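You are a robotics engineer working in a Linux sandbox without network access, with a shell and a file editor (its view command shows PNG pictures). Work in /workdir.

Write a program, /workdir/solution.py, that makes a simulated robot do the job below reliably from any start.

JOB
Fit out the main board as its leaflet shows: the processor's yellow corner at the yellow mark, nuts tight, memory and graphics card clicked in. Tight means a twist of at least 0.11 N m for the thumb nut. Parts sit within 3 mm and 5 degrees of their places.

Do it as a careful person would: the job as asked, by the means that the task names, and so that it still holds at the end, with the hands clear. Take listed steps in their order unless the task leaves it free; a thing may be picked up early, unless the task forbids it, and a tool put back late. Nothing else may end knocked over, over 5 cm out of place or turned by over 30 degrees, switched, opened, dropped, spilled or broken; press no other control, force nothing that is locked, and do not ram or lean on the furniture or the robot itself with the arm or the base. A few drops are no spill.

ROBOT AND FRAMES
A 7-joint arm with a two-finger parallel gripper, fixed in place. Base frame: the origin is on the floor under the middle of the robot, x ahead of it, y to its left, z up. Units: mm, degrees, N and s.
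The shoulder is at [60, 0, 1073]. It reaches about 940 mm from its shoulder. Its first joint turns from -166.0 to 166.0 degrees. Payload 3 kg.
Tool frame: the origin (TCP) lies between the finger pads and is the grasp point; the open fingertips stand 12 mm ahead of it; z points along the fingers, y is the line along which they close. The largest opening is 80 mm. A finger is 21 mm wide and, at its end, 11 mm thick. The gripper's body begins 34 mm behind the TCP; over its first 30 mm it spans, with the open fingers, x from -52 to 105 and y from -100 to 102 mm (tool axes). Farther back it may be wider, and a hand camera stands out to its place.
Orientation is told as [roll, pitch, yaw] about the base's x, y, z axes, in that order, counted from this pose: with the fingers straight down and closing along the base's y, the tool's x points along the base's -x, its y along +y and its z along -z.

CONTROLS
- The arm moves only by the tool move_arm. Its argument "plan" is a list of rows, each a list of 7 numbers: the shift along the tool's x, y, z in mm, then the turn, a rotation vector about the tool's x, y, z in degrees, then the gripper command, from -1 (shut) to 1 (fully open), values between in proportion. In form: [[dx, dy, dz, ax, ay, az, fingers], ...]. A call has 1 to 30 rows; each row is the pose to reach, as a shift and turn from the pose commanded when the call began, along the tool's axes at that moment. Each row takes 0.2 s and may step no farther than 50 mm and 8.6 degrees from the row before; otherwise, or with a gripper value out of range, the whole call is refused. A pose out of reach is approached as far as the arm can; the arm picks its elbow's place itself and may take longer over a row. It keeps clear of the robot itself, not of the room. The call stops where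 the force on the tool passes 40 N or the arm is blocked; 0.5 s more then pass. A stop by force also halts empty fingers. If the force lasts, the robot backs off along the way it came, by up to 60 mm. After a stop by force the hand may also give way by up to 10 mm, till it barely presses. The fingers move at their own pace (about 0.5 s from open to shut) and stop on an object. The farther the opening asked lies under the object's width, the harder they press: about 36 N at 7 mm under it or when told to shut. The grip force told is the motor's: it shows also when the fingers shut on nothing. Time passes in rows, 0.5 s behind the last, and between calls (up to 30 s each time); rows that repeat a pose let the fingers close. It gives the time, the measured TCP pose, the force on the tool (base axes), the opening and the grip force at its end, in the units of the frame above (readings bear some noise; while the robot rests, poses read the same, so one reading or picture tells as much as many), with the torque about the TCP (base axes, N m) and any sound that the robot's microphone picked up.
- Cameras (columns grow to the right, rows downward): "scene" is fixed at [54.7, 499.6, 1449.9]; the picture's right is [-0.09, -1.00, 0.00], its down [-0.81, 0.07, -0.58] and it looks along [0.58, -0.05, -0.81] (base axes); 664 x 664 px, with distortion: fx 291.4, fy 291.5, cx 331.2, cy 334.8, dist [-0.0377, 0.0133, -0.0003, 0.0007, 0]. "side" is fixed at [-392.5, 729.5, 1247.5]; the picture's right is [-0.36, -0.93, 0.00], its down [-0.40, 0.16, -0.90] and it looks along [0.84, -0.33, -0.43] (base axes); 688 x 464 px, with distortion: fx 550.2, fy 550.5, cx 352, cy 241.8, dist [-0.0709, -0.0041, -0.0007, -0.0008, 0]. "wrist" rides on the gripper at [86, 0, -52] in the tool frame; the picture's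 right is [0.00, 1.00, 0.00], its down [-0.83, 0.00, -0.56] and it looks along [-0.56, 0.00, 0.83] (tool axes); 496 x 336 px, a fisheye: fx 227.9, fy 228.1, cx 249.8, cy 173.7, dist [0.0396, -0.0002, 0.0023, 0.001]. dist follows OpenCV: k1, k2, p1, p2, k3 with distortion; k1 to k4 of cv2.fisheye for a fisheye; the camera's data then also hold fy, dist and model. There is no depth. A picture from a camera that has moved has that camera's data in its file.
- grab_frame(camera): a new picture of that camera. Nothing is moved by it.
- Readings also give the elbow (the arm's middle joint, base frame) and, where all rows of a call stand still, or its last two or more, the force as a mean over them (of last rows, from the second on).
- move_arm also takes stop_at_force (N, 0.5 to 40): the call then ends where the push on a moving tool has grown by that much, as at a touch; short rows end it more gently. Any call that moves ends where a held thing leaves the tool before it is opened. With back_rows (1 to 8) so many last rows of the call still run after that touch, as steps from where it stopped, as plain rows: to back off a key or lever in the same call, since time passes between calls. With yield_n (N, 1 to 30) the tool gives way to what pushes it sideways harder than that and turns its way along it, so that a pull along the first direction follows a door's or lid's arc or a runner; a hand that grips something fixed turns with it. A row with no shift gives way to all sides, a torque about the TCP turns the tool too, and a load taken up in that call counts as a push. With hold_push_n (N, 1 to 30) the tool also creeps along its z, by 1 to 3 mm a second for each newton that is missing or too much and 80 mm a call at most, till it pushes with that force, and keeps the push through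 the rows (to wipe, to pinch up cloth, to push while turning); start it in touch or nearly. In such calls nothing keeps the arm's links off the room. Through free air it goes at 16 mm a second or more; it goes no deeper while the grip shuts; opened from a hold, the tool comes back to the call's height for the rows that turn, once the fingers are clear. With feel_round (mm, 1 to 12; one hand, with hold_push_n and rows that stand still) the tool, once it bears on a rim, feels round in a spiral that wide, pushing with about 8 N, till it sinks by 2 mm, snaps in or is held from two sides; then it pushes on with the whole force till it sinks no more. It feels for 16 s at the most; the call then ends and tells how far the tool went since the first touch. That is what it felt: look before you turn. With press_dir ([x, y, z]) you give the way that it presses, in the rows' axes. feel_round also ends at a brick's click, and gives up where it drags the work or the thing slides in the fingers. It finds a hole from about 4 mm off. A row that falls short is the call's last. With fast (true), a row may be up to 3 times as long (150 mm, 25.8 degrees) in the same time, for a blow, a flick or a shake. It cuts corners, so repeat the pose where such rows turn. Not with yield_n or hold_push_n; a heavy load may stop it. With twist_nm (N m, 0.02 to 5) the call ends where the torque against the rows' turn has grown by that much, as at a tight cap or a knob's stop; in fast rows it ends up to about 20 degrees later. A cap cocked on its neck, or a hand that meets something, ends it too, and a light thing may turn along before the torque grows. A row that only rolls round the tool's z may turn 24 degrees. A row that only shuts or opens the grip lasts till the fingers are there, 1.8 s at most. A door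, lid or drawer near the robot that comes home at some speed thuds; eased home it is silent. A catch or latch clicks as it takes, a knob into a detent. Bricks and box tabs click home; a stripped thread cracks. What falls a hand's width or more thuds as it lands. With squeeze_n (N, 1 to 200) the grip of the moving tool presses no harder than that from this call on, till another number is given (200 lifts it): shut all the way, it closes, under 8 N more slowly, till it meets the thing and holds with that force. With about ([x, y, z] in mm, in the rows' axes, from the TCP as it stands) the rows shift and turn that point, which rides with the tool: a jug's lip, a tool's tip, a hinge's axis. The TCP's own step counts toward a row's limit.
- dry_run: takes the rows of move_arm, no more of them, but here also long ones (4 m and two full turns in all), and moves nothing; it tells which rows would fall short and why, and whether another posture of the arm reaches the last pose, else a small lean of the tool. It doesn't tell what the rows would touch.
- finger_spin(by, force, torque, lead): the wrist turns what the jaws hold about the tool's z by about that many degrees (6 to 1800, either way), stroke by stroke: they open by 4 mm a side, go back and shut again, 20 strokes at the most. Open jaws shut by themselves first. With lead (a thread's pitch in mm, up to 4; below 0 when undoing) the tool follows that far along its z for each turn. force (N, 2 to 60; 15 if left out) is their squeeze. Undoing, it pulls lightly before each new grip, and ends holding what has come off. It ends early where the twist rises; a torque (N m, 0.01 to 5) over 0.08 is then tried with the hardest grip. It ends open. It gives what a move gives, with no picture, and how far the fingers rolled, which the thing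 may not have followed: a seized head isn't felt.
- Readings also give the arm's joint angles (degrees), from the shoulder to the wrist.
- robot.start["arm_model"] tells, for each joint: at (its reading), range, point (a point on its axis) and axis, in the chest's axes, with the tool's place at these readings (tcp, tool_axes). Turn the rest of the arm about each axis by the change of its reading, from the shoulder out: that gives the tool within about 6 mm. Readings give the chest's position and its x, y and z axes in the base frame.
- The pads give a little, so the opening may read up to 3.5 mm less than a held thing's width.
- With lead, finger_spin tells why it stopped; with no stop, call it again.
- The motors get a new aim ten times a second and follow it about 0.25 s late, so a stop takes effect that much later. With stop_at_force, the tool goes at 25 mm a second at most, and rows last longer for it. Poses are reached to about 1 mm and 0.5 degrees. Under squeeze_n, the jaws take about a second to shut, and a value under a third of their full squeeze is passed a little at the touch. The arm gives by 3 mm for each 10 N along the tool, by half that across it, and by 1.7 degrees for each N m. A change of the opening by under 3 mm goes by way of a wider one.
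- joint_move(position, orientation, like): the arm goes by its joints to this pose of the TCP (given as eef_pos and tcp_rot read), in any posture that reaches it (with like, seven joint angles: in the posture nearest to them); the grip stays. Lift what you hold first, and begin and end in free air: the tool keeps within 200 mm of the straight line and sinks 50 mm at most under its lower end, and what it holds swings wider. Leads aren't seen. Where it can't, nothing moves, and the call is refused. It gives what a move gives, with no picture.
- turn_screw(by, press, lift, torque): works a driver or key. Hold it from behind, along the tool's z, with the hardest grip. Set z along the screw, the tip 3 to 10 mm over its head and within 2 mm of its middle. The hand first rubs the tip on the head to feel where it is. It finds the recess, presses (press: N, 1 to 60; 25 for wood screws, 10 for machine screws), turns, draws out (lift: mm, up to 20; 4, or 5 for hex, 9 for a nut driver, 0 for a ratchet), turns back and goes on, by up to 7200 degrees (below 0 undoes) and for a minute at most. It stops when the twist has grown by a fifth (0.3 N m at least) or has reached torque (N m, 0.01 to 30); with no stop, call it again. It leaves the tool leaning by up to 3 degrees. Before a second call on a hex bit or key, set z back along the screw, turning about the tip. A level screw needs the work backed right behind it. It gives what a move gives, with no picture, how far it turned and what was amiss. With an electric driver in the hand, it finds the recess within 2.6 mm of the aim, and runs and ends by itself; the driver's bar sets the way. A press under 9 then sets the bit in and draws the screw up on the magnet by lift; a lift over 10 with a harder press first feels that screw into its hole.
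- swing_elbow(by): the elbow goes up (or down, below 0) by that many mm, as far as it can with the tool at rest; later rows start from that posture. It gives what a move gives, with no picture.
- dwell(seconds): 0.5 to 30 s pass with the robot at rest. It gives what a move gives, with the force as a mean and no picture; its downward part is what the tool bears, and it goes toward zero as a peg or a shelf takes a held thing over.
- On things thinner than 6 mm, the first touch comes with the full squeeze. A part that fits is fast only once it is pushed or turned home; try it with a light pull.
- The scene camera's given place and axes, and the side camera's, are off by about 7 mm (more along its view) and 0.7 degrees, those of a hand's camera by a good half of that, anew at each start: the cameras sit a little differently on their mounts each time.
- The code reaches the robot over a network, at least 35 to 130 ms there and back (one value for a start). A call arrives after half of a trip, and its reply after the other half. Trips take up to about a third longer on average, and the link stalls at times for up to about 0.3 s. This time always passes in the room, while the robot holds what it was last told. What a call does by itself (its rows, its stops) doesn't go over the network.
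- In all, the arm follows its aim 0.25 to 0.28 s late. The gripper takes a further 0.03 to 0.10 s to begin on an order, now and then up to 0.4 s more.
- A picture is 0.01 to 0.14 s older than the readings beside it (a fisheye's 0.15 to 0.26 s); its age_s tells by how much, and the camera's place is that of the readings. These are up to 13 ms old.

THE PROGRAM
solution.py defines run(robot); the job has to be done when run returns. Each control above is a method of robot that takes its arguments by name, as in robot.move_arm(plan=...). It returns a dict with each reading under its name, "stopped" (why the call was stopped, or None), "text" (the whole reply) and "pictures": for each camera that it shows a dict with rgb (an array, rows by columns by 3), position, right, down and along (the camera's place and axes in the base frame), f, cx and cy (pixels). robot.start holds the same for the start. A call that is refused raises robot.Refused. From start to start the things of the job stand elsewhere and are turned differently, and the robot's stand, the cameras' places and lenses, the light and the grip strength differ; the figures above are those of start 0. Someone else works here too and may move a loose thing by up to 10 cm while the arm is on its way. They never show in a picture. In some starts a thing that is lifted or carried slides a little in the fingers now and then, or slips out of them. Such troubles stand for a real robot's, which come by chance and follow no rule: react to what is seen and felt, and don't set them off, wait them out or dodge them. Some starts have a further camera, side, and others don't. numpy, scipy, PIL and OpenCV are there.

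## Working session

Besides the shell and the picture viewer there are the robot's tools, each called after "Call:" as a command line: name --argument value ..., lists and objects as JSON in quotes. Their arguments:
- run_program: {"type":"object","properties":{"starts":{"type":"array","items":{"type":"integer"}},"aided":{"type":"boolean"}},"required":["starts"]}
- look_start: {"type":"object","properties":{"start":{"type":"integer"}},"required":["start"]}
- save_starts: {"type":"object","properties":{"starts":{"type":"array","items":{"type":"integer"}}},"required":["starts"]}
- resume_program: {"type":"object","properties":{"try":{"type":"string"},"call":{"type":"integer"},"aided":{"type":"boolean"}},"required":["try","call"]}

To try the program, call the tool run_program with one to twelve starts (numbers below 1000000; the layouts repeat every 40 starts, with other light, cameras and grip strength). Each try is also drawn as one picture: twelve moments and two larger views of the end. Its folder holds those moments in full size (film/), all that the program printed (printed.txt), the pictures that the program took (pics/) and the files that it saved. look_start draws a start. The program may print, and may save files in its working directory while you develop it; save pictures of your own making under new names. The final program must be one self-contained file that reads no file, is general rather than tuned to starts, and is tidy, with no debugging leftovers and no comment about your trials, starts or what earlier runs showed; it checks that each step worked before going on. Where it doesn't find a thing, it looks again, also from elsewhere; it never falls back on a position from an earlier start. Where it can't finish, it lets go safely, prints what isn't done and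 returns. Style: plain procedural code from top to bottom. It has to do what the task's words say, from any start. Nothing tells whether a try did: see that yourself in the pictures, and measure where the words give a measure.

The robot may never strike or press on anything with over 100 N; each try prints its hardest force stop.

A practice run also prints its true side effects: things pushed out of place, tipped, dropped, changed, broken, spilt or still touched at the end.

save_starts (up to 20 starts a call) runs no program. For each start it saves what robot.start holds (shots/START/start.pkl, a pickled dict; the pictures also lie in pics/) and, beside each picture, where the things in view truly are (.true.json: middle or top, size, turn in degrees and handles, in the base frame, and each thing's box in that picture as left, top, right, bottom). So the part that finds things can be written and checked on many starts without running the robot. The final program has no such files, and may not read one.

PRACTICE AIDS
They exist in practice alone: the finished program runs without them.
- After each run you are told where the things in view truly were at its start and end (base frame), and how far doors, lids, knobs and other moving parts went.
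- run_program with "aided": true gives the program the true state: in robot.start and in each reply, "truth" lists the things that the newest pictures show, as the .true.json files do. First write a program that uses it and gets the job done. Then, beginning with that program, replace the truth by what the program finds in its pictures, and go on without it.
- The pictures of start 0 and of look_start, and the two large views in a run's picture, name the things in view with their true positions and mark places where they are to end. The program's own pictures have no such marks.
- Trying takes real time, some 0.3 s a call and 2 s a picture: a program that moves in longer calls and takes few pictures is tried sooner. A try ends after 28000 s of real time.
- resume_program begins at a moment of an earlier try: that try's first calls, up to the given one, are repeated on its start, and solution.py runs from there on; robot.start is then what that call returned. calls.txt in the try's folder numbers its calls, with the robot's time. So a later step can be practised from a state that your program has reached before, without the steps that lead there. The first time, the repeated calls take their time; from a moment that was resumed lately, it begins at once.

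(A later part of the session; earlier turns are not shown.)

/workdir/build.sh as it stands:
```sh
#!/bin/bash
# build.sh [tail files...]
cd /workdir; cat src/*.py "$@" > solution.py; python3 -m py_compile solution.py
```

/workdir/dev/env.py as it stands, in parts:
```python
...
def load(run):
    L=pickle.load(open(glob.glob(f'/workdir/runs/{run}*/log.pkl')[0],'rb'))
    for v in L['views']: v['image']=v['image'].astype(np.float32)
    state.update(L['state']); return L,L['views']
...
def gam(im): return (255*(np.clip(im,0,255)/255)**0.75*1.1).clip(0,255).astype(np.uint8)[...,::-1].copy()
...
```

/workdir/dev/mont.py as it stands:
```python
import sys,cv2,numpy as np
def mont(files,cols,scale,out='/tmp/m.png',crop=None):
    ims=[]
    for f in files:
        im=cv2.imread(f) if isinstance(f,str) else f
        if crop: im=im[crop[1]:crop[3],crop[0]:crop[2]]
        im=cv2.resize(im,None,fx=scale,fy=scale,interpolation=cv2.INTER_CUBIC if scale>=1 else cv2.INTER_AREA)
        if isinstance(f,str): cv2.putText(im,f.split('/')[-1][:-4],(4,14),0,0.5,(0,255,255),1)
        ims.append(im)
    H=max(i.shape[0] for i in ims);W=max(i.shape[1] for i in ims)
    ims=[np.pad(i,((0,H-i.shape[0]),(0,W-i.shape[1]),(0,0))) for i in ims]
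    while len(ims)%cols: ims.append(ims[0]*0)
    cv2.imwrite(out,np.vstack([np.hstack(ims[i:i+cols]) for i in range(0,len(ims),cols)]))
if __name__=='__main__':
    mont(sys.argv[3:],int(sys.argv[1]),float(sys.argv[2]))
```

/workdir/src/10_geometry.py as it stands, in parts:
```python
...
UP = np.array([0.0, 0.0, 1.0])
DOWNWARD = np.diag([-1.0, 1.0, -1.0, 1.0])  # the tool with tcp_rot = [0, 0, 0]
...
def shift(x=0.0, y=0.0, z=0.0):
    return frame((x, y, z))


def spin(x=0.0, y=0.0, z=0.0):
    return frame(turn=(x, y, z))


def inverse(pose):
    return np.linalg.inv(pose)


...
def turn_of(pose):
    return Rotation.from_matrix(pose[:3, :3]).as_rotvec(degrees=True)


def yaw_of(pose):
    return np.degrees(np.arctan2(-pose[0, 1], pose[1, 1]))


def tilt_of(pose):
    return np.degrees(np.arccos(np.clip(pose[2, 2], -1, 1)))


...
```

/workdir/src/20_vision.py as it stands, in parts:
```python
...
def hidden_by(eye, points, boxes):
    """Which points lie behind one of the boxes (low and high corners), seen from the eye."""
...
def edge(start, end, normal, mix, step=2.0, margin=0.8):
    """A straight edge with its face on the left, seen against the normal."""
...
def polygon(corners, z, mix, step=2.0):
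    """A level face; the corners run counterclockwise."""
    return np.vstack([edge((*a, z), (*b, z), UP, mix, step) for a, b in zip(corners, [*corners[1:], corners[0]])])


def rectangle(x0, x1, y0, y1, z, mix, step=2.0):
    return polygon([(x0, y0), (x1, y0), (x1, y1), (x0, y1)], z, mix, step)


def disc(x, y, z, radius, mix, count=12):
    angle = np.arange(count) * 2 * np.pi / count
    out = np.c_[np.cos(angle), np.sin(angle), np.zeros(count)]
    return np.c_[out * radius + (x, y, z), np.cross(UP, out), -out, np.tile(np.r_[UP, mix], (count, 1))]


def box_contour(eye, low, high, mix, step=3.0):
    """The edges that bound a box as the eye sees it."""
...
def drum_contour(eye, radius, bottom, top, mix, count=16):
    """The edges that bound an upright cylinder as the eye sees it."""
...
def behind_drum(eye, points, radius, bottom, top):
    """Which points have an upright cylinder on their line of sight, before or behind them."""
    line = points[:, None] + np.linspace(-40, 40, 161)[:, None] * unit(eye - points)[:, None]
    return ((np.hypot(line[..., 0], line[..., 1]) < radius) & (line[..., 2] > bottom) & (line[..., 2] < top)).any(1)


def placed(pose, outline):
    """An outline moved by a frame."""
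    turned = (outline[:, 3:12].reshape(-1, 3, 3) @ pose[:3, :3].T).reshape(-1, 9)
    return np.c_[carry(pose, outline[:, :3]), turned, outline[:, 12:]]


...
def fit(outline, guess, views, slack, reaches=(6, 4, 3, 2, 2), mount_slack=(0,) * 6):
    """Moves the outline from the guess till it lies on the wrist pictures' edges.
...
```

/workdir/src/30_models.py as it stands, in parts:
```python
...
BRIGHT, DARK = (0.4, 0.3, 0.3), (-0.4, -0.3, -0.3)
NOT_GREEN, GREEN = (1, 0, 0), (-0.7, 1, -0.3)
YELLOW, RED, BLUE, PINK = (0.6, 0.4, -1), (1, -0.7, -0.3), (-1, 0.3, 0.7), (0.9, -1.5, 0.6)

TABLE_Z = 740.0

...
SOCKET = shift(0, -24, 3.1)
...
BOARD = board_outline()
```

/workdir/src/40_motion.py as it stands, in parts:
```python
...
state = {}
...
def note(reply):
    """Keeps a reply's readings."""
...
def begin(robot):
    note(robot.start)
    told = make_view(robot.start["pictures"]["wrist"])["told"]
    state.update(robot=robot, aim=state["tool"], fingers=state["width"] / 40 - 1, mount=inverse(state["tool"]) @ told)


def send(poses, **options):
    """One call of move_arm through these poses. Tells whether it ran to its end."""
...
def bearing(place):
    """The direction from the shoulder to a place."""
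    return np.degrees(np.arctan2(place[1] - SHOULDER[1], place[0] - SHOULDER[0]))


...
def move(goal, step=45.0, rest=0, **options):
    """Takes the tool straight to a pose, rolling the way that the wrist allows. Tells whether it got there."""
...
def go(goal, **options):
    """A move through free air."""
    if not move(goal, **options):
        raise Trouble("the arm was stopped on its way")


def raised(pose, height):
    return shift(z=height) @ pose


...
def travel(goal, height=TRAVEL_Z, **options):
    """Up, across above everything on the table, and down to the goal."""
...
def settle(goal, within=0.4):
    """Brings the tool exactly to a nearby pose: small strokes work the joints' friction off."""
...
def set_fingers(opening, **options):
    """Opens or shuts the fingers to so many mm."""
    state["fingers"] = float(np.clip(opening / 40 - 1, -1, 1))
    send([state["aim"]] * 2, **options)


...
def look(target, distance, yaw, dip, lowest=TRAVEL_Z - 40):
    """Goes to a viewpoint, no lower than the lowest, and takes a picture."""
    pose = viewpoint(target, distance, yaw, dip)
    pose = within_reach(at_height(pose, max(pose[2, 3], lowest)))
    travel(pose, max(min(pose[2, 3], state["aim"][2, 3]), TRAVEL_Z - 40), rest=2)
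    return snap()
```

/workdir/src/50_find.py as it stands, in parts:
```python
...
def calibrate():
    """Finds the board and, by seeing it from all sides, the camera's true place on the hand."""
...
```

View /tmp/m.png

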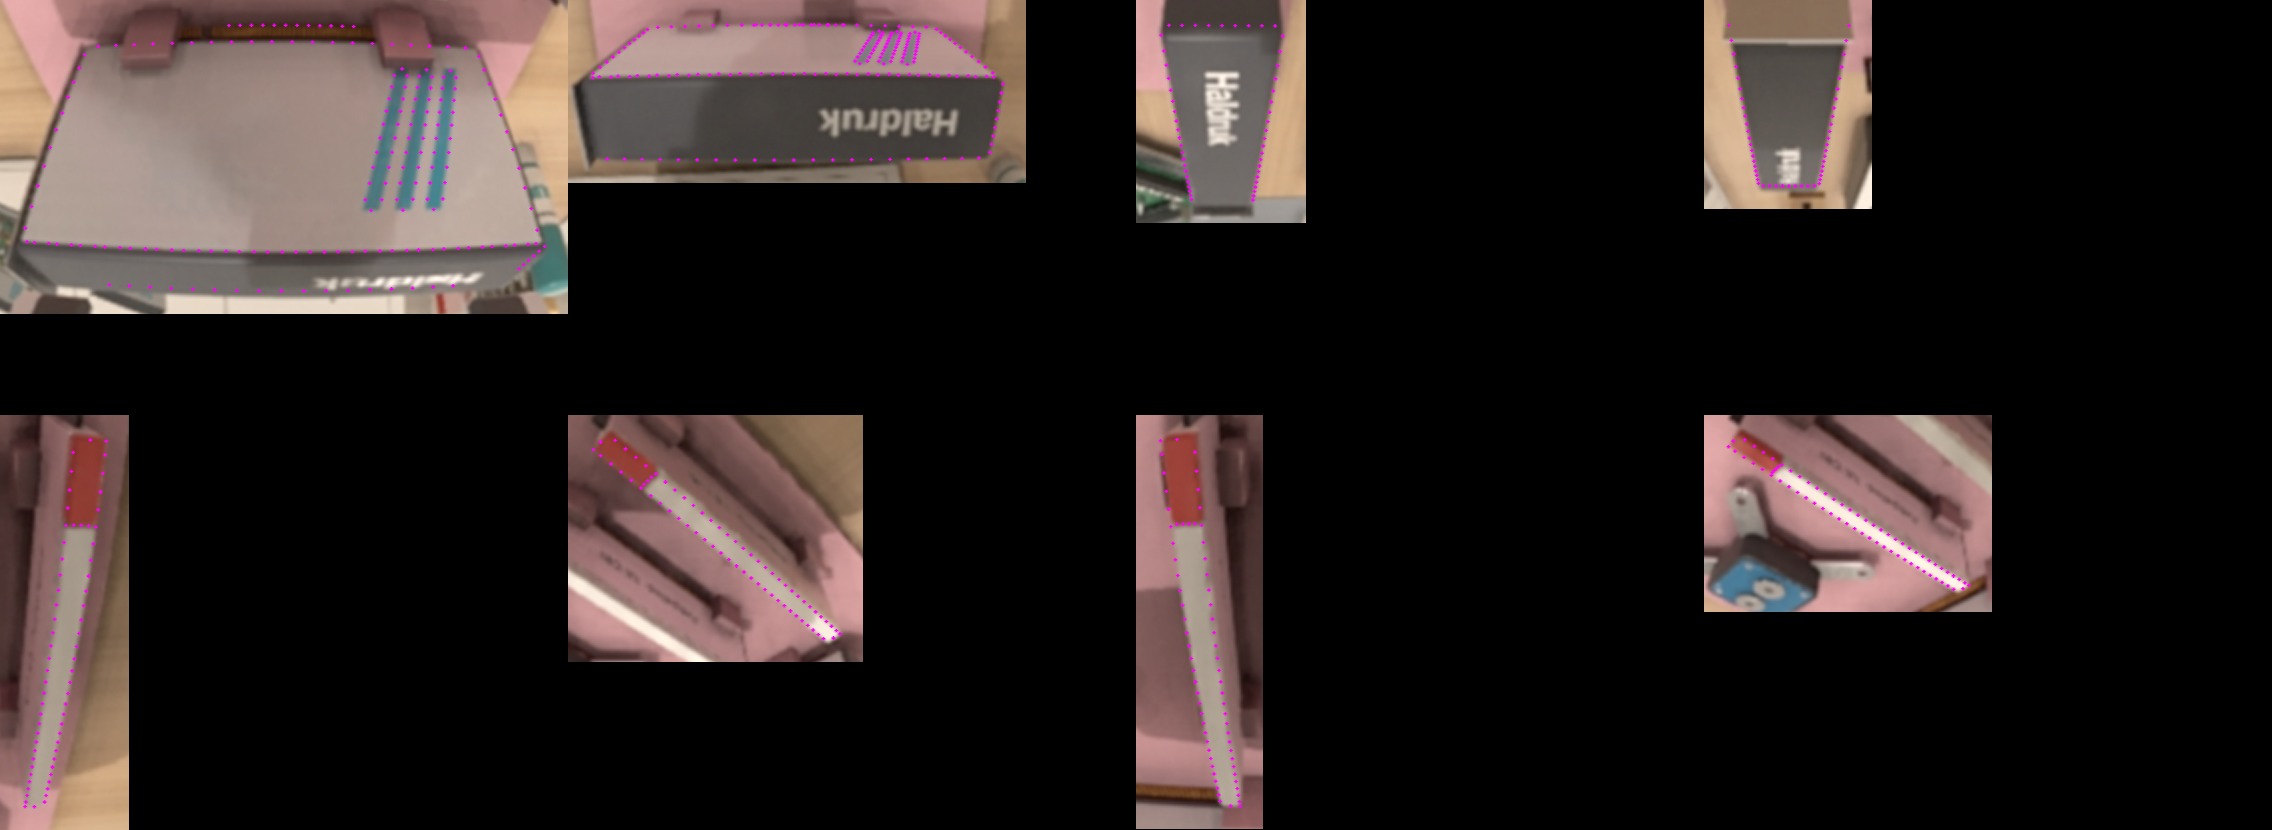

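```bash
cd /workdir && python3 - <<'E'
s=open('src/30_models.py').read()
s=s.replace('''YELLOW, RED, BLUE, PINK = (0.6, 0.4, -1), (1, -0.7, -0.3), (-1, 0.3, 0.7), (0.9, -1.5, 0.6)
''','''YELLOW, RED, BLUE, PINK = (0.6, 0.4, -1), (1, -0.7, -0.3), (-1, 0.3, 0.7), (0.9, -1.5, 0.6)
GOLD, SILVER, NOT_PINK = (0.35, 0.2, -1), (-0.2, 0.4, 0.8), (-1, 1.3, 0)
''')
s+='''
# Parts holder: origin in the middle of its pink face, y away from the robot.
HOLDER_Z = 749.0
HOLDER = np.vstack([placed(spin(z=yaw), edge((15 - half, -other, 0), (half - 15, -other, 0), UP, PINK, 6))
                    for yaw, half, other in ((0, 122.5, 160), (90, 160, 122.5), (180, 122.5, 160), (270, 160, 122.5))])

# The parts have their origins in their middles, and their axes as they lie on the board.
PROCESSOR = np.vstack([polygon([(-17.9, -17.9), (-3.8, -17.9), (-17.9, -3.8)], 2.6, YELLOW, 1.5),
                       rectangle(-19.25, 19.25, -19.25, 19.25, 2.3, SILVER, 3)])


def block_outline(eye):
    arm = np.vstack([disc(55.15, 0, -6.5, 2.3, DARK, 8), np.roll(disc(55.15, 0, -6.5, 7.7, SILVER, 14), 3, 0)[:7],
                     edge((38, -7.7, -6.5), (55, -7.7, -6.5), UP, SILVER, 3),
                     edge((55, 7.7, -6.5), (38, 7.7, -6.5), UP, SILVER, 3)])
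    arms = np.vstack([placed(spin(z=yaw), arm) for yaw in (45, 135, 225, 315)])
    side = np.vstack([edge((22.35, -16, 9.95), (22.35, 16, 9.95), UP, BLUE, 4), disc(17.5, 17.5, 9.95, 1.9, NOT_GREEN, 6)])
    return np.vstack([arms[~hidden_by(eye, arms[:, :3], [((-25, -25, -6), (25, 25, 9))])],
                      *[placed(spin(z=yaw), side) for yaw in (0, 90, 180, 270)],
                      *[disc(x, 0, 12.3, 8.4, NOT_GREEN, 20) for x in (-10.5, 10.5)],
                      *[disc(x, 0, 12.3, 2.5, DARK, 8) for x in (-10.5, 10.5)]])


def nut_outline(eye):
    head, neck = drum_contour(eye, 7.7, 1.2, 13, GOLD, 24), drum_contour(eye, 4.7, -12.7, 1.2, GOLD)
    return np.vstack([head[~behind_drum(eye, head[:, :3], 5.3, -13, -1)],
                      neck[~behind_drum(eye, neck[:, :3], 8.4, 0.5, 13)]])


def memory_outline(eye):
    cap = box_contour(eye, (-3.3, -61, 16.5), (3.3, -42.3, 20.5), RED, 2)
    return np.vstack([cap, edge((3.35, -42, 20.5), (3.35, 61.2, 20.5), UP, SILVER, 4),
                      edge((3.35, 61.2, 20.5), (-3.35, 61.2, 20.5), UP, SILVER, 1.5),
                      edge((-3.35, 61.2, 20.5), (-3.35, -42, 20.5), UP, SILVER, 4)])


def card_outline():
    stripes = [polygon([(x, -27.2), (x + 5.2, -27.2), (x + 24.6, 33.8), (x + 19.4, 33.8)], 0, BLUE, 6)
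               for x in (-70.1, -60.1, -50.1)]
    plate = np.vstack([*stripes, rectangle(-82.9, 80.9, -41.4, 47.1, 0, BRIGHT, 8)])
    return np.vstack([placed(shift(y=-18.5) @ spin(x=90), plate),
                      edge((-86.2, -18.1, 47), (84, -18.1, 47), UP, DARK, 6),
                      edge((84, 18.7, 47), (-86.2, 18.7, 47), UP, DARK, 6),
                      edge((-86.2, 18.7, 47), (-86.2, -18.1, 47), UP, DARK, 4)])


CARD = card_outline()
'''
open('src/30_models.py','w').write(s)
E
cat > dev/tail_common.py <<'E'


# ======== development hooks
import pickle, time, traceback, glob, os
np.set_printoptions(suppress=True, precision=2, linewidth=200)
LOG = {"views": [], "marks": {}, "calls": 0}
_snap = snap
def snap():
    v = _snap()
    import inspect
    v["tag"] = "/".join(f.function for f in inspect.stack()[1:5][::-1]); v["n"] = len(LOG["views"]); v["time"] = state["reply"]["time"]
    LOG["views"].append(dict(v, image=v["image"].round().astype(np.uint8), mount=state["mount"], board=state.get("board"), held=state.get("held")))
    return v
class Counted:
    def __init__(s, r): s.r = r; s.start = r.start; s.Refused = r.Refused
    def __getattr__(s, n):
        f = getattr(s.r, n)
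        def g(*a, **k):
            LOG["calls"] += 1
            return f(*a, **k)
        return g
def plain(): return {k: v for k, v in state.items() if k not in ("robot",)}
def mark(name):
    import copy
    LOG["marks"][name] = (LOG["calls"], copy.deepcopy({k: (v if k != "reply" else {a: b for a, b in v.items() if a != "pictures"}) for k, v in plain().items()}))
    print("MARK", name, "call", LOG["calls"], "t", state["reply"]["time"])
def restore(robot, run, name):
    L = pickle.load(open(glob.glob(f"/workdir/runs/{run}*/log.pkl")[0], "rb"))
    LOG["calls"], s = L["marks"][name]
    state.update(s); state["robot"] = Counted(robot)
def dump():
    LOG["state"] = {k: v for k, v in plain().items() if k != "reply"}
    pickle.dump(LOG, open("log.pkl", "wb"))
def P(T):
    return "(%.2f %.2f %.2f | yaw %.2f tilt %.2f)" % (*T[:3, 3], yaw_of(T), tilt_of(T))
def D(T): return "(%.2f %.2f %.2f | %.2f %.2f %.2f)" % (*T[:3, 3], *turn_of(T))
def brief(t=""):
    r = state["reply"]
    skip = ('stopped','text','time','eef_pos','tcp_rot','contact_force','mean force','moment','width','gripper_force','joint angles','elbow','chest position','chest axes','pictures','truth',"joints allow a turn about the tool's z of",'arm_model')
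    print(t, "t", r["time"], r["eef_pos"], r["tcp_rot"], "F", r.get("mean force", r["contact_force"]), "M", r["moment"], "w", r["width"], r["gripper_force"], "|", (r["stopped"] or "")[:160], {k: str(v)[:200] for k, v in r.items() if k not in skip} or "")
def truth(name):
    out = {}
    for cam in ("scene", "side"):
        for t in state["robot"].grab_frame(camera=cam)["truth"]:
            if t["name"] == name: out[tuple(t["centre"])] = shift(*t["centre"]) @ spin(z=t["yaw"])
    return list(out.values())
def run(robot):
    try: trial(robot)
    except Exception: traceback.print_exc(file=__import__("sys").stdout)
    finally: dump()
E
cat > dev/t_cpu.py <<'E'
def trial(robot):
    begin(Counted(robot))
    calibrate(); print(P(state["board"]),state["mount"][:3,3]); mark("cal")
    T=shift(308,386,760.5)@spin(z=-47); a=bearing(T[:3,3])
    vs=[look(T[:3,3],130,a+y,55,800) for y in (-60,)]
    G=spin(z=90)@shift(z=10.6)@DOWNWARD
    set_fingers(54)
    travel(raised(T@G,40),850,rest=2); vs.append(snap())
    T,s=fit(PROCESSOR,T,vs,(3,3,3,0,0,3)); print("cpu",P(T),s)
    settle(raised(T@G,6)); brief("above"); settle(T@G); brief("at")
    vs.append(snap()); T1,s=fit(PROCESSOR,T,vs[-1:],(1,1,.3,0,0,1)); print("cpu",P(T1),s)
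    mark("at cpu")
    set_fingers(0,squeeze_n=15); brief("shut"); send([state["aim"]]*3); brief()
    H=inverse(state["tool"])@T; print("held",D(inverse(H)))
    def inhand():
        v=snap(); T1,s=fit(PROCESSOR,state["tool"]@H,[v],(2,2,2,2,2,2)); print("  in hand",D(inverse(T1)@state["tool"]),s); return v,inverse(state["tool"])@T1
    inhand()
    go(raised(state["aim"],30),rest=2); inhand(); brief()
    S=state["board"]@SOCKET@shift(z=2)
    travel(raised(S@inverse(H),30),860,rest=2); v,H=inhand()
    B,s=fit(BOARD,state["board"],[v],(1,1,.3,0,0,.3)); print("board",D(inverse(state["board"])@B),s)
    settle(raised(S@inverse(H),6)); v,H=inhand(); brief()
    B,s=fit(BOARD,state["board"],[v],(1,1,.3,0,0,.3)); print("board",D(inverse(state["board"])@B),s)
    print("rel",D(inverse(S)@state["tool"]@H))
    state["held"]=H; mark("over socket")
    move(raised(S@inverse(H),-3),step=1,stop_at_force=3); brief("down"); print("rel",D(inverse(S)@state["tool"]@H))
    send([state["aim"]]*2); inhand()
E
./build.sh dev/tail_common.py dev/t_cpu.py
```

```text
(no output)
```

Call:
run_program --starts '[33]'

```text
start 33: the program ran to its end; ended at 66 s after 44 calls; force stops 0; side effects: mb cpu is still touched; picture: runs/012_start33/film.png
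truly, at the start (base frame, mm): main board middle [563.0, 262.0, 765.0], turned 1.0 degrees; processor middle [308.0, 386.0, 760.0], turned -47.0 degrees; water block middle [385.0, 479.0, 767.0], turned -47.0 degrees; thumb nut middle [203.0, 462.0, 762.0], turned 62.0 degrees; thumb nut middle [182.0, 575.0, 753.0], turned 45.0 degrees; thumb nut middle [234.0, 433.0, 762.0], turned 48.0 degrees; thumb nut middle [257.0, 459.0, 762.0], turned 51.0 degrees; memory stick middle [283.0, 580.0, 769.0], turned -47.0 degrees; memory stick middle [317.0, 544.0, 769.0], turned -47.0 degrees; graphics card middle [439.0, 593.0, 805.0], turned -47.0 degrees; keycap middle [626.0, 57.0, 746.0], turned -50.0 degrees; keycap middle [665.0, 95.0, 746.0], turned -39.0 degrees; keycap middle [663.0, 20.0, 746.0], turned -42.0 degrees; keycap middle [702.0, 59.0, 746.0], turned -45.0 degrees; keycap middle [704.0, 134.0, 746.0], turned -50.0 degrees; keycap middle [741.0, 98.0, 746.0], turned -42.0 degrees
truly, at the end (base frame, mm): main board middle [563.0, 262.0, 765.0], turned 1.0 degrees; processor middle [563.0, 238.0, 773.0], turned 0.0 degrees; water block middle [385.0, 479.0, 767.0], turned -47.0 degrees; thumb nut middle [203.0, 462.0, 762.0], turned 62.0 degrees; thumb nut middle [182.0, 575.0, 753.0], turned 45.0 degrees; thumb nut middle [234.0, 433.0, 762.0], turned 48.0 degrees; thumb nut middle [257.0, 459.0, 762.0], turned 51.0 degrees; memory stick middle [283.0, 580.0, 769.0], turned -47.0 degrees; memory stick middle [317.0, 544.0, 769.0], turned -47.0 degrees; graphics card middle [439.0, 593.0, 805.0], turned -47.0 degrees; keycap middle [665.0, 95.0, 746.0], turned -39.0 degrees; keycap middle [743.0, 173.0, 746.0], turned -39.0 degrees; keycap middle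 [626.0, 57.0, 746.0], turned -50.0 degrees; keycap middle [741.0, 98.0, 746.0], turned -42.0 degrees; keycap middle [702.0, 59.0, 746.0], turned -45.0 degrees; keycap middle [780.0, 136.0, 746.0], turned -45.0 degrees
(562.77 262.11 767.74 | yaw 0.73 tilt 0.00) [ 80.05  -0.77 -43.12]
MARK cal call 11 t 18.1
cpu (307.92 385.81 760.57 | yaw -46.71 tilt 0.00) 0.9366573682651719
above t 39.9 [307.8, 386.5, 776.4] [-0.1, 0.0, 42.9] F [-0.3, -0.1, 0.9] M [0.01, 0.01, 0.03] w 54.2 0.2 |  
at t 44.0 [307.9, 385.8, 771.6] [-0.1, 0.0, 43.4] F [-0.1, -0.1, -0.5] M [0.0, 0.0, 0.01] w 54.2 0.1 |  
cpu (308.13 386.05 760.61 | yaw -46.88 tilt 0.00) 0.8710255654222262
MARK at cpu call 27 t 44.0
shut t 46.2 [307.8, 385.8, 771.5] [-0.1, 0.0, 43.4] F [-0.1, 0.04, -0.26] M [0.02, -0.03, -0.01] w 39.1 11.9 |  
 t 47.4 [307.8, 385.8, 771.5] [-0.1, 0.0, 43.4] F [-0.15, -0.21, -0.05] M [-0.01, -0.01, 0.03] w 39.1 12.5 |  
held (-0.08 -0.10 10.93 | -127.35 127.11 -0.11)
  in hand (0.16 -0.56 10.81 | 127.11 -127.12 0.26) 0.7545261061102776
  in hand (0.13 -0.26 10.57 | 126.90 -127.38 0.27) 0.7986418000133123
 t 48.8 [308.1, 387.0, 801.1] [-0.1, 0.0, 43.4] F [-0.09, -0.1, 0.67] M [0.01, -0.02, 0.01] w 39.1 12.3 |  
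  in hand (0.16 -0.51 10.79 | 127.06 -127.46 0.35) 0.9595024242442517
board (-0.10 -0.08 0.22 | 0.00 0.00 0.04) 0.6032992434216151
  in hand (0.11 -0.33 10.66 | 127.11 -127.38 0.23) 0.9308239278490089
 t 61.8 [563.0, 237.8, 790.2] [-0.1, 0.1, 90.2] F [0.1, -0.4, -1.3] M [0.0, 0.0, -0.02] w 39.1 12.4 |  
board (-0.07 -0.12 0.23 | 0.00 0.00 0.11) 0.6541202503471706
rel (-0.18 0.02 6.70 | 0.04 -0.03 -0.41)
MARK over socket call 41 t 61.8
down t 64.3 [563.0, 238.1, 783.9] [-0.2, 0.2, 90.5] F [0.1, -0.7, 0.4] M [0.01, 0.01, 0.03] w 39.1 11.8 | stopped in row 8: the force on the tool changed by as much as was asked; the commanded pose now lies on the row's line, as far along as the tool got {'stopped in row 8': "the force on the tool changed by as much as was asked; the commanded pose now lies on the row's line, as far along as the tool got"}
rel (-0.16 0.30 0.40 | -0.06 -0.13 -0.11)
  in hand (0.10 -0.26 10.62 | -127.04 127.46 -0.44) 0.9117904255136638
```

```bash
cd /workdir && cat > dev/t_cpu2.py <<'E'
def trial(robot):
    restore(robot,"012","over socket"); H=state["held"]
    S=state["board"]@SOCKET@shift(z=2)
    def rel(t): print(t,"rel",D(inverse(S)@state["tool"]@H),"F",state["reply"]["contact_force"],"M",state["reply"]["moment"],state["reply"]["time"])
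    for off in((.6,0,0),(1.2,0,0),(0,1.2,0),(0,0,2),(2,1.5,0)):
        S1=S@shift(*off[:2])@spin(z=off[2])
        settle(raised(S1@inverse(H),6)); rel(off)
        move(raised(S1@inverse(H),-3),step=1,stop_at_force=4); rel("  down")
        if (inverse(S)@state["tool"]@H)[2,3]>1.2:
            send([state["aim"]]*3,hold_push_n=6,feel_round=3); rel("  feel"); print(state["reply"]["text"][-420:])
        go(raised(state["aim"],6),rest=2)
        v=snap(); T1,s=fit(PROCESSOR,state["tool"]@H,[v],(2,2,2,2,2,2)); print("  in hand",D(inverse(state["tool"]@H)@T1),s)
E
./build.sh dev/tail_common.py dev/t_cpu2.py; tail -5 runs/012_start33/calls.txt | cut -c1-200
```

```text
40 61.8 s move_arm
41 61.9 s grab_frame
42 64.3 s move_arm
43 65.3 s move_arm
44 65.5 s grab_frame
```

Call:
resume_program --try "runs/012_start33" --call 41

```text
start 33: the program ran to its end; ended at 140 s after 37 calls; force stops 0; side effects: mb cpu is still touched; picture: runs/013_start33/film.png
truly, at the start (base frame, mm): main board middle [563.0, 262.0, 765.0], turned 1.0 degrees; processor middle [308.0, 386.0, 760.0], turned -47.0 degrees; water block middle [385.0, 479.0, 767.0], turned -47.0 degrees; thumb nut middle [203.0, 462.0, 762.0], turned 62.0 degrees; thumb nut middle [182.0, 575.0, 753.0], turned 45.0 degrees; thumb nut middle [234.0, 433.0, 762.0], turned 48.0 degrees; thumb nut middle [257.0, 459.0, 762.0], turned 51.0 degrees; memory stick middle [283.0, 580.0, 769.0], turned -47.0 degrees; memory stick middle [317.0, 544.0, 769.0], turned -47.0 degrees; graphics card middle [439.0, 593.0, 805.0], turned -47.0 degrees; keycap middle [626.0, 57.0, 746.0], turned -50.0 degrees; keycap middle [665.0, 95.0, 746.0], turned -39.0 degrees; keycap middle [663.0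, 20.0, 746.0], turned -42.0 degrees; keycap middle [702.0, 59.0, 746.0], turned -45.0 degrees; keycap middle [704.0, 134.0, 746.0], turned -50.0 degrees; keycap middle [741.0, 98.0, 746.0], turned -42.0 degrees
truly, at the end (base frame, mm): main board middle [563.0, 262.0, 765.0], turned 1.0 degrees; processor middle [568.0, 238.0, 781.0], turned 1.0 degrees; water block middle [385.0, 479.0, 767.0], turned -47.0 degrees; thumb nut middle [203.0, 462.0, 762.0], turned 62.0 degrees; thumb nut middle [182.0, 575.0, 753.0], turned 45.0 degrees; thumb nut middle [234.0, 433.0, 762.0], turned 48.0 degrees; thumb nut middle [257.0, 459.0, 762.0], turned 51.0 degrees; memory stick middle [283.0, 580.0, 769.0], turned -47.0 degrees; memory stick middle [317.0, 544.0, 769.0], turned -47.0 degrees; graphics card middle [439.0, 593.0, 805.0], turned -47.0 degrees; keycap middle [704.0, 134.0, 746.0], turned -50.0 degrees; keycap middle [665.0, 95.0, 746.0], turned -39.0 degrees; keycap middle [743.0, 173.0, 746.0], turned -39.0 degrees; keycap middle [626.0, 57.0, 746.0], turned -50.0 degrees; keycap middle [741.0, 98.0, 746.0], turned -42.0 degrees; keycap middle [702.0, 59.0, 746.0], turned -45.0 degrees
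-0.03, -0.02] 84.6
  down rel (2.14 0.38 2.40 | -0.06 -0.13 -0.01) F [1.0, -0.4, -0.4] M [-0.05, 0.01, 0.02] 86.2
  feel rel (-0.48 0.75 -1.00 | 0.14 -0.03 -0.01) F [0.9, -0.6, -0.2] M [0.01, -0.02, 0.02] 92.5
: 12.7
joint angles: [5.3, 32.4, 18.3, 123.7, -22.0, 26.8, -50.0]
elbow: [295.4, 48.1, 1298.2]
joints allow a turn about the tool's z of: [220.0, -180.0]
the tool went since the first touch: [-2.5, 0.8, -3.0]
chest position: [0.1, 0.0, 1072.9]
chest axes: [[1.0, 0.0, 0.0], [0.0, 1.0, 0.0], [0.0, 0.0, 1.0]]
stopped in row 3: it sank and bears again, or is held from two sides; the commanded pose is now the measured one
  in hand (-0.04 -0.83 1.28 | 0.27 -0.15 0.08) 0.903277661714937
(0, 1.2, 0) rel (0.03 0.94 5.80 | 0.14 -0.03 -0.01) F [0.3, 0.0, -1.5] M [0.02, -0.02, -0.01] 100.1
  down rel (0.33 1.14 -0.90 | 0.14 -0.03 -0.01) F [-0.9, -0.2, 0.9] M [-0.01, 0.0, 0.04] 102.5
  in hand (-0.04 -0.83 1.25 | 0.28 -0.21 0.04) 0.9013769557255925
(0, 0, 2) rel (0.68 0.93 6.10 | 0.14 0.17 1.79) F [-0.7, -0.2, -1.0] M [-0.03, 0.0, -0.06] 112.0
  down rel (0.06 0.51 1.20 | 0.04 0.27 1.69) F [0.1, -0.7, 0.9] M [0.0, 0.02, 0.0] 114.4
  feel rel (-0.29 1.44 -1.00 | 0.14 0.07 0.29) F [-0.3, 0.2, -0.4] M [0.03, -0.02, 0.03] 120.5
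joint angles: [5.2, 32.5, 18.4, 123.6, -22.0, 26.9, -50.2]
elbow: [296.5, 45.7, 1296.6]
joints allow a turn about the tool's z of: [220.0, -180.0]
the tool went since the first touch: [-0.5, 0.6, -1.7]
chest position: [0.1, 0.0, 1072.9]
chest axes: [[1.0, 0.0001, 0.0], [-0.0001, 1.0, 0.0], [0.0, 0.0, 1.0]]
stopped in row 3: it sank and bears again, or is held from two sides; the commanded pose is now the measured one
  in hand (-0.09 -0.87 1.56 | -0.53 -0.04 0.18) 0.9379485756238118
(2, 1.5, 0) rel (1.20 0.72 6.20 | 0.14 0.07 0.29) F [0.0, 0.1, -0.7] M [-0.02, -0.04, 0.0] 130.1
  down rel (1.62 1.72 1.60 | 0.14 0.07 -0.21) F [1.3, -0.3, -0.1] M [0.03, -0.01, -0.02] 132.5
  feel rel (4.42 0.94 -0.70 | 0.44 -0.53 0.59) F [-0.4, 0.2, -0.4] M [0.07, 0.01, -0.03] 138.1
: 12.6
joint angles: [5.1, 32.8, 18.3, 123.3, -22.3, 26.4, -50.5]
elbow: [293.9, 46.9, 1298.1]
joints allow a turn about the tool's z of: [220.0, -180.0]
the tool went since the first touch: [1.9, -0.8, -1.8]
chest position: [0.1, 0.0, 1072.9]
chest axes: [[1.0, 0.0, 0.0], [0.0, 1.0, 0.0], [0.0, 0.0, 1.0]]
stopped in row 3: it sank and bears again, or is held from two sides; the commanded pose is now the measured one
  in hand (-0.49 -0.37 2.28 | 0.66 -1.96 1.45) 0.8078450624303787
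```

```bash
cd /workdir && grep -E "rel|in hand" runs/013_start33/printed.txt | cut -c1-130 | head -8; cat > /tmp/a.py <<'E'
exec(open('/workdir/dev/env.py').read())
L,V=load('012'); L2,V2=load('013')
mont([gam(v['image']) for v in (V[6],V[8],V[11],V[12],V2[1],V2[-1])],3,1.2)
E
python3 /tmp/a.py
```

```text
(0.6, 0, 0) rel (0.73 -0.19 6.20 | 0.04 -0.13 -0.01) F [0.4, -0.5, -0.5] M [0.0, 0.03, 0.04] 67.7
  down rel (0.14 0.42 1.90 | 0.04 -0.13 -0.01) F [-0.8, 0.0, -0.2] M [-0.01, -0.04, 0.02] 69.7
  feel rel (-0.17 1.11 -0.10 | -0.56 -0.03 -0.41) F [0.1, 0.7, -0.5] M [-0.01, 0.0, -0.01] 74.9
  in hand (-0.02 -0.99 0.67 | 0.89 0.10 0.30) 0.9498099194663608
(1.2, 0, 0) rel (1.49 0.62 5.90 | 0.14 0.17 0.09) F [0.6, 0.8, -0.4] M [0.0, -0.03, -0.02] 84.6
  down rel (2.14 0.38 2.40 | -0.06 -0.13 -0.01) F [1.0, -0.4, -0.4] M [-0.05, 0.01, 0.02] 86.2
  feel rel (-0.48 0.75 -1.00 | 0.14 -0.03 -0.01) F [0.9, -0.6, -0.2] M [0.01, -0.02, 0.02] 92.5
  in hand (-0.04 -0.83 1.28 | 0.27 -0.15 0.08) 0.903277661714937
```

View /tmp/m.png

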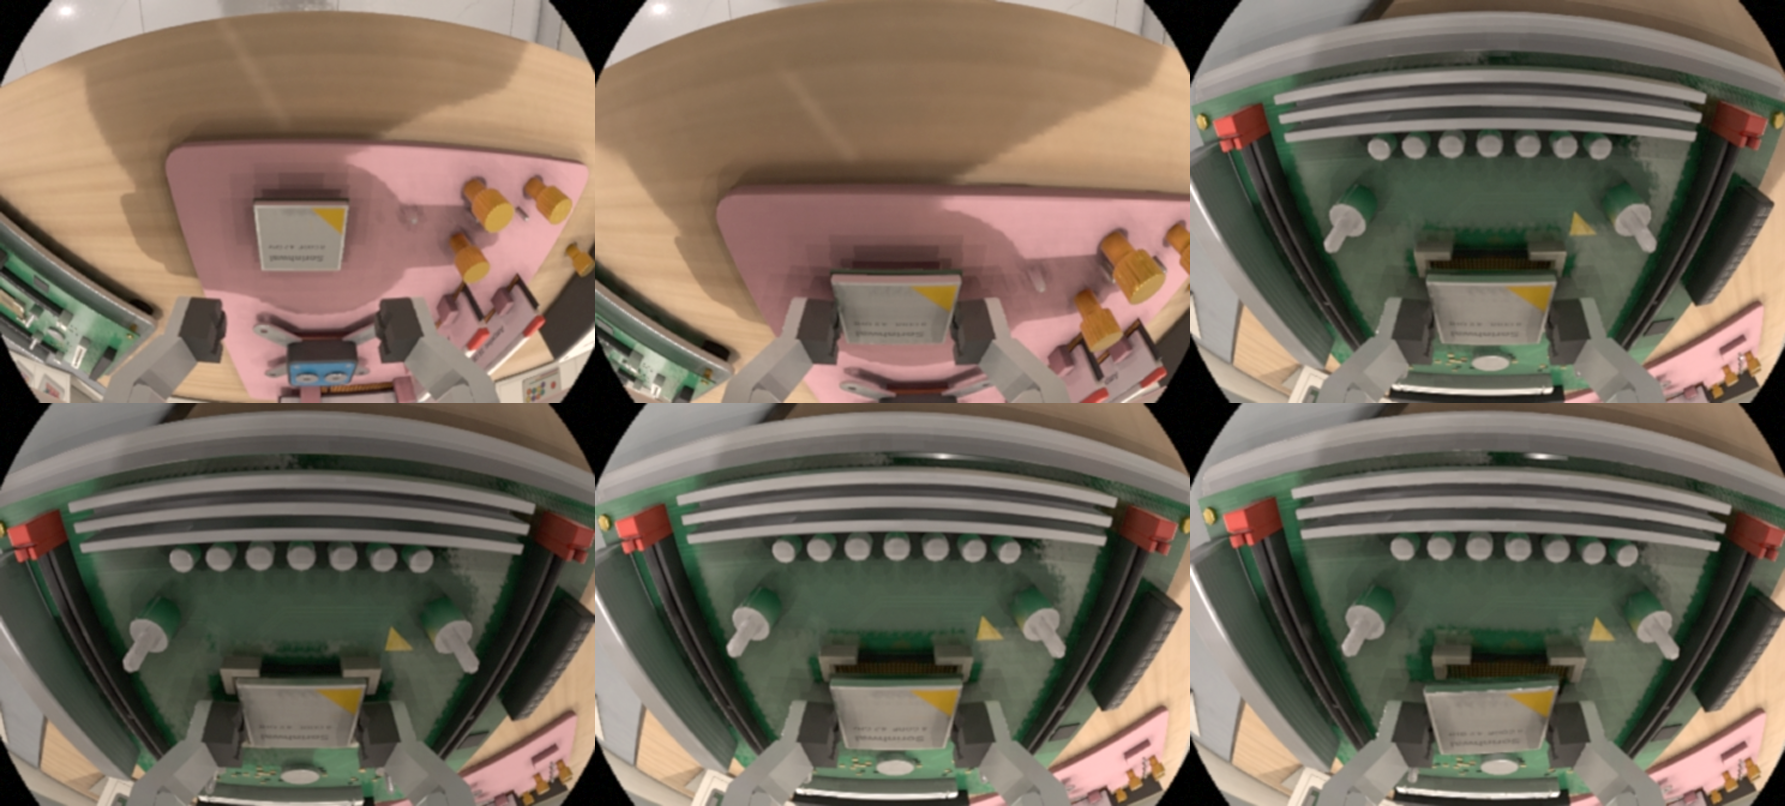

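```bash
cd /workdir && cat > dev/t_blk.py <<'E'
def trial(robot):
    restore(robot,"012","over socket"); H=state["held"]
    S=state["board"]@SOCKET@shift(z=2)
    def rel(t): print(t,"rel",D(inverse(S)@state["tool"]@H),"F",state["reply"]["contact_force"],"M",state["reply"]["moment"],state["reply"]["time"],state["reply"]["width"],(state["reply"]["stopped"] or "")[17:70])
    move(raised(S@inverse(H),-3),step=1,stop_at_force=3); rel("down")
    set_fingers(50); go(raised(state["aim"],40),rest=2); v=snap()
    T,s=fit(PROCESSOR,S,[v],(2,2,2,2,2,2)); print("cpu",D(inverse(S)@T),s)
    def inhand(o):
        v=snap(); T1,s=fit(o,state["tool"]@H,[v],(2,2,2,2,2,2)); print("  in hand",D(inverse(state["tool"]@H)@T1),s)
        B,s=fit(BOARD,state["board"],[v],(1,1,.3,0,0,.3)); print("  board",D(inverse(state["board"])@B),s)
        return inverse(state["tool"])@T1
    T=shift(385.2,479.1,767)@spin(z=-46.55); G=spin(z=90)@shift(z=9)@DOWNWARD
    set_fingers(66); travel(raised(T@G,45),890,rest=2); v=snap()
    T,s=fit(block_outline,T,[v],(3,3,3,3,3,3)); print("block",P(T),s)
    settle(raised(T@G,6)); settle(T@G); set_fingers(0,squeeze_n=200); send([state["aim"]]*3); brief("shut")
    H=inverse(state["tool"])@T; H=inhand(block_outline)
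    go(raised(state["aim"],30),rest=4); brief("lifted"); H=inhand(block_outline)
    S=state["board"]@shift(0,-24,19.1)
    travel(raised(S@inverse(H),40),890,rest=2); H=inhand(block_outline)
    settle(raised(S@inverse(H),16)); H=inhand(block_outline); rel("over"); settle(raised(S@inverse(H),15)); rel("over")
    state["held"]=H; mark("over studs")
    move(raised(S@inverse(H),-3),step=2,stop_at_force=5); rel("down")
    if (inverse(S)@state["tool"]@H)[2,3]>2:
        send([state["aim"]]*3,hold_push_n=8,feel_round=2); rel("  feel")
    send([state["aim"]]*2); inhand(block_outline)
    set_fingers(60); go(raised(state["aim"],40),rest=2); v=snap()
    T,s=fit(block_outline,S,[v],(2,2,2,2,2,2)); print("block",D(inverse(S)@T),s)
    mark("block in")
    # nut
    T=shift(203.3,461.9,762); G=spin(z=47)@shift(z=13+12-7)@DOWNWARD
    set_fingers(30); travel(raised(T@G,35),890,rest=2); v=snap()
    T,s=fit(nut_outline,T,[v],(3,3,.3,0,0,0)); print("nut",P(T),s)
    settle(raised(T@G,9)); settle(T@G); set_fingers(0); send([state["aim"]]*3); brief("shut")
    H=inverse(state["tool"])@T; H=inhand(nut_outline)
    go(raised(state["aim"],30),rest=4); brief("lifted"); H=inhand(nut_outline)
    S=state["board"]@shift(-39,-63,12.6+13)@spin(z=0)
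    travel(raised(S@inverse(H),40),890,rest=2); H=inhand(nut_outline)
    settle(raised(S@inverse(H),14)); H=inhand(nut_outline); rel("over"); settle(raised(S@inverse(H),13)); rel("over")
    state["held"]=H; mark("over stud")
    move(raised(S@inverse(H),-3),step=2,stop_at_force=4); rel("down")
    send([state["aim"]]*2); inhand(nut_outline)
    mark("on stud")
    r=note(state["robot"].finger_spin(by=720,lead=0.7,force=20,torque=0.16)); state["aim"]=state["tool"]; rel("spin"); print(r["text"])
    send([state["aim"]]*2); snap()
E
./build.sh dev/tail_common.py dev/t_blk.py
```

```text
(no output)
```

Call:
resume_program --try "runs/012_start33" --call 41

```text
start 33: the program ran to its end; ended at 227 s after 72 calls; force stops 0; side effects: mb nut0 is still touched; picture: runs/014_start33/film.png
truly, at the start (base frame, mm): main board middle [563.0, 262.0, 765.0], turned 1.0 degrees; processor middle [308.0, 386.0, 760.0], turned -47.0 degrees; water block middle [385.0, 479.0, 767.0], turned -47.0 degrees; thumb nut middle [203.0, 462.0, 762.0], turned 62.0 degrees; thumb nut middle [182.0, 575.0, 753.0], turned 45.0 degrees; thumb nut middle [234.0, 433.0, 762.0], turned 48.0 degrees; thumb nut middle [257.0, 459.0, 762.0], turned 51.0 degrees; memory stick middle [283.0, 580.0, 769.0], turned -47.0 degrees; memory stick middle [317.0, 544.0, 769.0], turned -47.0 degrees; graphics card middle [439.0, 593.0, 805.0], turned -47.0 degrees; keycap middle [626.0, 57.0, 746.0], turned -50.0 degrees; keycap middle [665.0, 95.0, 746.0], turned -39.0 degrees; keycap middle [663.0, 20.0, 746.0], turned -42.0 degrees; keycap middle [702.0, 59.0, 746.0], turned -45.0 degrees; keycap middle [704.0, 134.0, 746.0], turned -50.0 degrees; keycap middle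 [741.0, 98.0, 746.0], turned -42.0 degrees
truly, at the end (base frame, mm): main board middle [563.0, 262.0, 765.0], turned 1.0 degrees; processor middle [563.0, 238.0, 773.0], turned 1.0 degrees; water block middle [562.0, 238.0, 787.0], turned 1.0 degrees; thumb nut middle [524.0, 199.0, 797.0], turned 63.0 degrees; thumb nut middle [182.0, 575.0, 753.0], turned 45.0 degrees; thumb nut middle [234.0, 433.0, 762.0], turned 48.0 degrees; thumb nut middle [257.0, 459.0, 762.0], turned 51.0 degrees; memory stick middle [283.0, 580.0, 769.0], turned -47.0 degrees; memory stick middle [317.0, 544.0, 769.0], turned -47.0 degrees; graphics card middle [439.0, 593.0, 805.0], turned -47.0 degrees; keycap middle [665.0, 95.0, 746.0], turned -39.0 degrees; keycap middle [626.0, 57.0, 746.0], turned -50.0 degrees; keycap middle [704.0, 134.0, 746.0], turned -50.0 degrees; keycap middle [743.0, 173.0, 746.0], turned -39.0 degrees; keycap middle [702.0, 59.0, 746.0], turned -45.0 degrees; keycap middle [663.0, 20.0, 746.0], turned -42.0 degrees
-0.09 0.27) F [0.0, -0.5, -2.2] M [-0.03, -0.01, 0.02] 98.5 49.5 
over rel (0.10 0.02 15.10 | 0.12 -0.09 0.27) F [-0.2, 0.1, -2.3] M [0.03, 0.02, -0.03] 100.7 49.5 
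MARK over studs call 69 t 100.7
down rel (0.79 0.59 2.00 | 0.02 0.01 0.07) F [1.2, 0.1, -2.5] M [0.01, 0.01, 0.0] 103.1 49.5  the force on the tool changed by as much as was aske
  feel rel (-0.09 0.30 0.40 | 0.02 -0.09 -0.73) F [-3.5, -0.9, 5.4] M [-0.4, 0.36, 0.28] 120.3 49.5 
  in hand (-0.02 -0.19 0.15 | -0.19 0.16 -0.15) 0.7030990567896008
  board (-0.33 -0.38 0.04 | 0.00 0.00 0.09) 0.41652516153943225
block (-1.00 0.25 0.27 | 0.05 0.10 -0.10) 0.844483173627254
MARK block in call 76 t 124.5
nut (203.65 462.12 761.93 | yaw -0.00 tilt 0.00) 0.8763053205339999
shut t 150.2 [204.4, 462.7, 780.5] [0.1, -0.4, 46.9] F [-0.2, 0.21, -0.15] M [0.0, -0.01, -0.01] w 14.0 40.7 |  
  in hand (0.23 0.11 0.41 | -0.12 0.21 0.00) 0.9681533649001123
  board (-0.00 0.00 0.00 | 0.00 0.00 0.00) 0.0
lifted t 152.0 [204.4, 463.2, 810.6] [0.1, -0.4, 46.9] F [-0.12, -0.16, 0.3] M [-0.02, 0.03, 0.0] w 14.0 40.8 |  
  in hand (-0.32 -0.42 0.34 | 0.12 -0.14 -0.00) 0.9688425556379728
  board (-0.00 0.00 0.00 | 0.00 0.00 0.00) 0.0
  in hand (0.61 0.70 -0.60 | 0.53 -0.50 0.00) 0.9587277655414356
  board (-0.16 -0.05 0.15 | 0.00 0.00 -0.04) 0.5618749675540499
  in hand (-0.72 -0.41 0.47 | -0.47 0.19 -0.00) 0.9483970964364528
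  board (-0.13 -0.10 0.12 | 0.00 0.00 -0.10) 0.5830536254040684
over rel (-0.46 -0.86 13.71 | -0.37 0.18 0.07) F [-0.4, 0.4, -0.3] M [0.02, 0.03, 0.03] 167.0 14.0 
over rel (-0.58 -0.32 12.40 | 0.06 -0.09 0.07) F [0.0, -0.2, 0.0] M [-0.02, -0.01, 0.01] 175.4 14.0 
MARK over stud call 107 t 175.4
down rel (-0.07 0.27 7.60 | 0.06 -0.09 0.07) F [-0.4, -0.3, -0.3] M [0.0, 0.01, -0.02] 176.9 14.0  the force on the tool changed by as much as was aske
  in hand (0.12 -0.11 -0.15 | 0.06 0.22 0.00) 0.8932018761756713
  board (-0.23 -0.19 0.01 | 0.00 0.00 -0.05) 0.5790387206033196
MARK on stud call 110 t 178.0
spin rel (-1.27 -0.88 7.31 | -0.51 0.17 -0.43) F [-0.1, -0.3, 0.7] M [0.0, 0.01, -0.01] 225.5 23.4 
time: 225.5
eef_pos: [524.4, 198.5, 818.6]
tcp_rot: [0.0, 0.3, 47.2]
contact_force: [-0.1, -0.3, 0.7]
mean force: [0.1, -0.15, 0.17]
moment: [0.0, 0.01, -0.01]
width: 23.4
gripper_force: 0.0
joint angles: [17.6, 20.0, 5.0, 135.9, -4.3, 24.5, -20.9]
elbow: [236.1, 63.9, 1341.0]
chest position: [0.1, 0.0, 1072.9]
chest axes: [[1.0, 0.0, 0.0], [0.0, 1.0, 0.0], [0.0, 0.0, 1.0]]
fingers rolled: 720.0
strokes: 6
```

```bash
cd /workdir && cut -c1-220 runs/014_start33/printed.txt
```

```text
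down rel (-0.06 0.22 0.80 | 0.04 -0.13 -0.01) F [-0.1, 0.4, 0.7] M [0.01, 0.04, 0.0] 63.9 39.3  the force on the tool changed by as much as was aske
cpu (0.13 -0.33 0.62 | 0.12 -0.24 -0.09) 0.9164177646378086
block (385.08 478.89 767.16 | yaw -46.64 tilt 0.13) 0.934508990997417
shut t 89.5 [385.2, 478.3, 776.1] [0.0, -0.4, 43.3] F [0.0, -1.09, 2.9] M [-0.06, 0.05, 0.03] w 49.5 41.9 |  
  in hand (0.47 0.17 -0.08 | -0.12 0.13 0.02) 0.7575498387588153
  board (-0.00 0.00 0.00 | 0.00 0.00 0.00) 0.0
lifted t 91.4 [385.3, 477.2, 806.0] [0.0, -0.5, 43.3] F [-0.2, -0.24, -1.74] M [0.03, -0.04, -0.02] w 49.5 40.6 |  
  in hand (-0.00 0.11 -0.03 | 0.04 -0.08 -0.13) 0.7331282545222736
  board (-0.02 -0.03 -0.00 | 0.00 0.00 0.01) 0.6818620066031374
  in hand (-0.01 -0.17 0.07 | -0.24 0.10 0.12) 0.7694384285405932
  board (0.06 -0.04 -0.01 | 0.00 0.00 0.04) 0.507679497221548
  in hand (0.00 -0.04 0.03 | 0.04 0.02 0.04) 0.7395216924581343
  board (-0.15 -0.29 0.01 | 0.00 0.00 0.04) 0.43482230639573843
over rel (0.20 -0.08 15.90 | 0.12 -0.09 0.27) F [0.0, -0.5, -2.2] M [-0.03, -0.01, 0.02] 98.5 49.5 
over rel (0.10 0.02 15.10 | 0.12 -0.09 0.27) F [-0.2, 0.1, -2.3] M [0.03, 0.02, -0.03] 100.7 49.5 
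MARK over studs call 69 t 100.7
down rel (0.79 0.59 2.00 | 0.02 0.01 0.07) F [1.2, 0.1, -2.5] M [0.01, 0.01, 0.0] 103.1 49.5  the force on the tool changed by as much as was aske
  feel rel (-0.09 0.30 0.40 | 0.02 -0.09 -0.73) F [-3.5, -0.9, 5.4] M [-0.4, 0.36, 0.28] 120.3 49.5 
  in hand (-0.02 -0.19 0.15 | -0.19 0.16 -0.15) 0.7030990567896008
  board (-0.33 -0.38 0.04 | 0.00 0.00 0.09) 0.41652516153943225
block (-1.00 0.25 0.27 | 0.05 0.10 -0.10) 0.844483173627254
MARK block in call 76 t 124.5
nut (203.65 462.12 761.93 | yaw -0.00 tilt 0.00) 0.8763053205339999
shut t 150.2 [204.4, 462.7, 780.5] [0.1, -0.4, 46.9] F [-0.2, 0.21, -0.15] M [0.0, -0.01, -0.01] w 14.0 40.7 |  
  in hand (0.23 0.11 0.41 | -0.12 0.21 0.00) 0.9681533649001123
  board (-0.00 0.00 0.00 | 0.00 0.00 0.00) 0.0
lifted t 152.0 [204.4, 463.2, 810.6] [0.1, -0.4, 46.9] F [-0.12, -0.16, 0.3] M [-0.02, 0.03, 0.0] w 14.0 40.8 |  
  in hand (-0.32 -0.42 0.34 | 0.12 -0.14 -0.00) 0.9688425556379728
  board (-0.00 0.00 0.00 | 0.00 0.00 0.00) 0.0
  in hand (0.61 0.70 -0.60 | 0.53 -0.50 0.00) 0.9587277655414356
  board (-0.16 -0.05 0.15 | 0.00 0.00 -0.04) 0.5618749675540499
  in hand (-0.72 -0.41 0.47 | -0.47 0.19 -0.00) 0.9483970964364528
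  board (-0.13 -0.10 0.12 | 0.00 0.00 -0.10) 0.5830536254040684
over rel (-0.46 -0.86 13.71 | -0.37 0.18 0.07) F [-0.4, 0.4, -0.3] M [0.02, 0.03, 0.03] 167.0 14.0 
over rel (-0.58 -0.32 12.40 | 0.06 -0.09 0.07) F [0.0, -0.2, 0.0] M [-0.02, -0.01, 0.01] 175.4 14.0 
MARK over stud call 107 t 175.4
down rel (-0.07 0.27 7.60 | 0.06 -0.09 0.07) F [-0.4, -0.3, -0.3] M [0.0, 0.01, -0.02] 176.9 14.0  the force on the tool changed by as much as was aske
  in hand (0.12 -0.11 -0.15 | 0.06 0.22 0.00) 0.8932018761756713
  board (-0.23 -0.19 0.01 | 0.00 0.00 -0.05) 0.5790387206033196
MARK on stud call 110 t 178.0
spin rel (-1.27 -0.88 7.31 | -0.51 0.17 -0.43) F [-0.1, -0.3, 0.7] M [0.0, 0.01, -0.01] 225.5 23.4 
time: 225.5
eef_pos: [524.4, 198.5, 818.6]
tcp_rot: [0.0, 0.3, 47.2]
contact_force: [-0.1, -0.3, 0.7]
mean force: [0.1, -0.15, 0.17]
moment: [0.0, 0.01, -0.01]
width: 23.4
gripper_force: 0.0
joint angles: [17.6, 20.0, 5.0, 135.9, -4.3, 24.5, -20.9]
elbow: [236.1, 63.9, 1341.0]
chest position: [0.1, 0.0, 1072.9]
chest axes: [[1.0, 0.0, 0.0], [0.0, 1.0, 0.0], [0.0, 0.0, 1.0]]
fingers rolled: 720.0
strokes: 6
```

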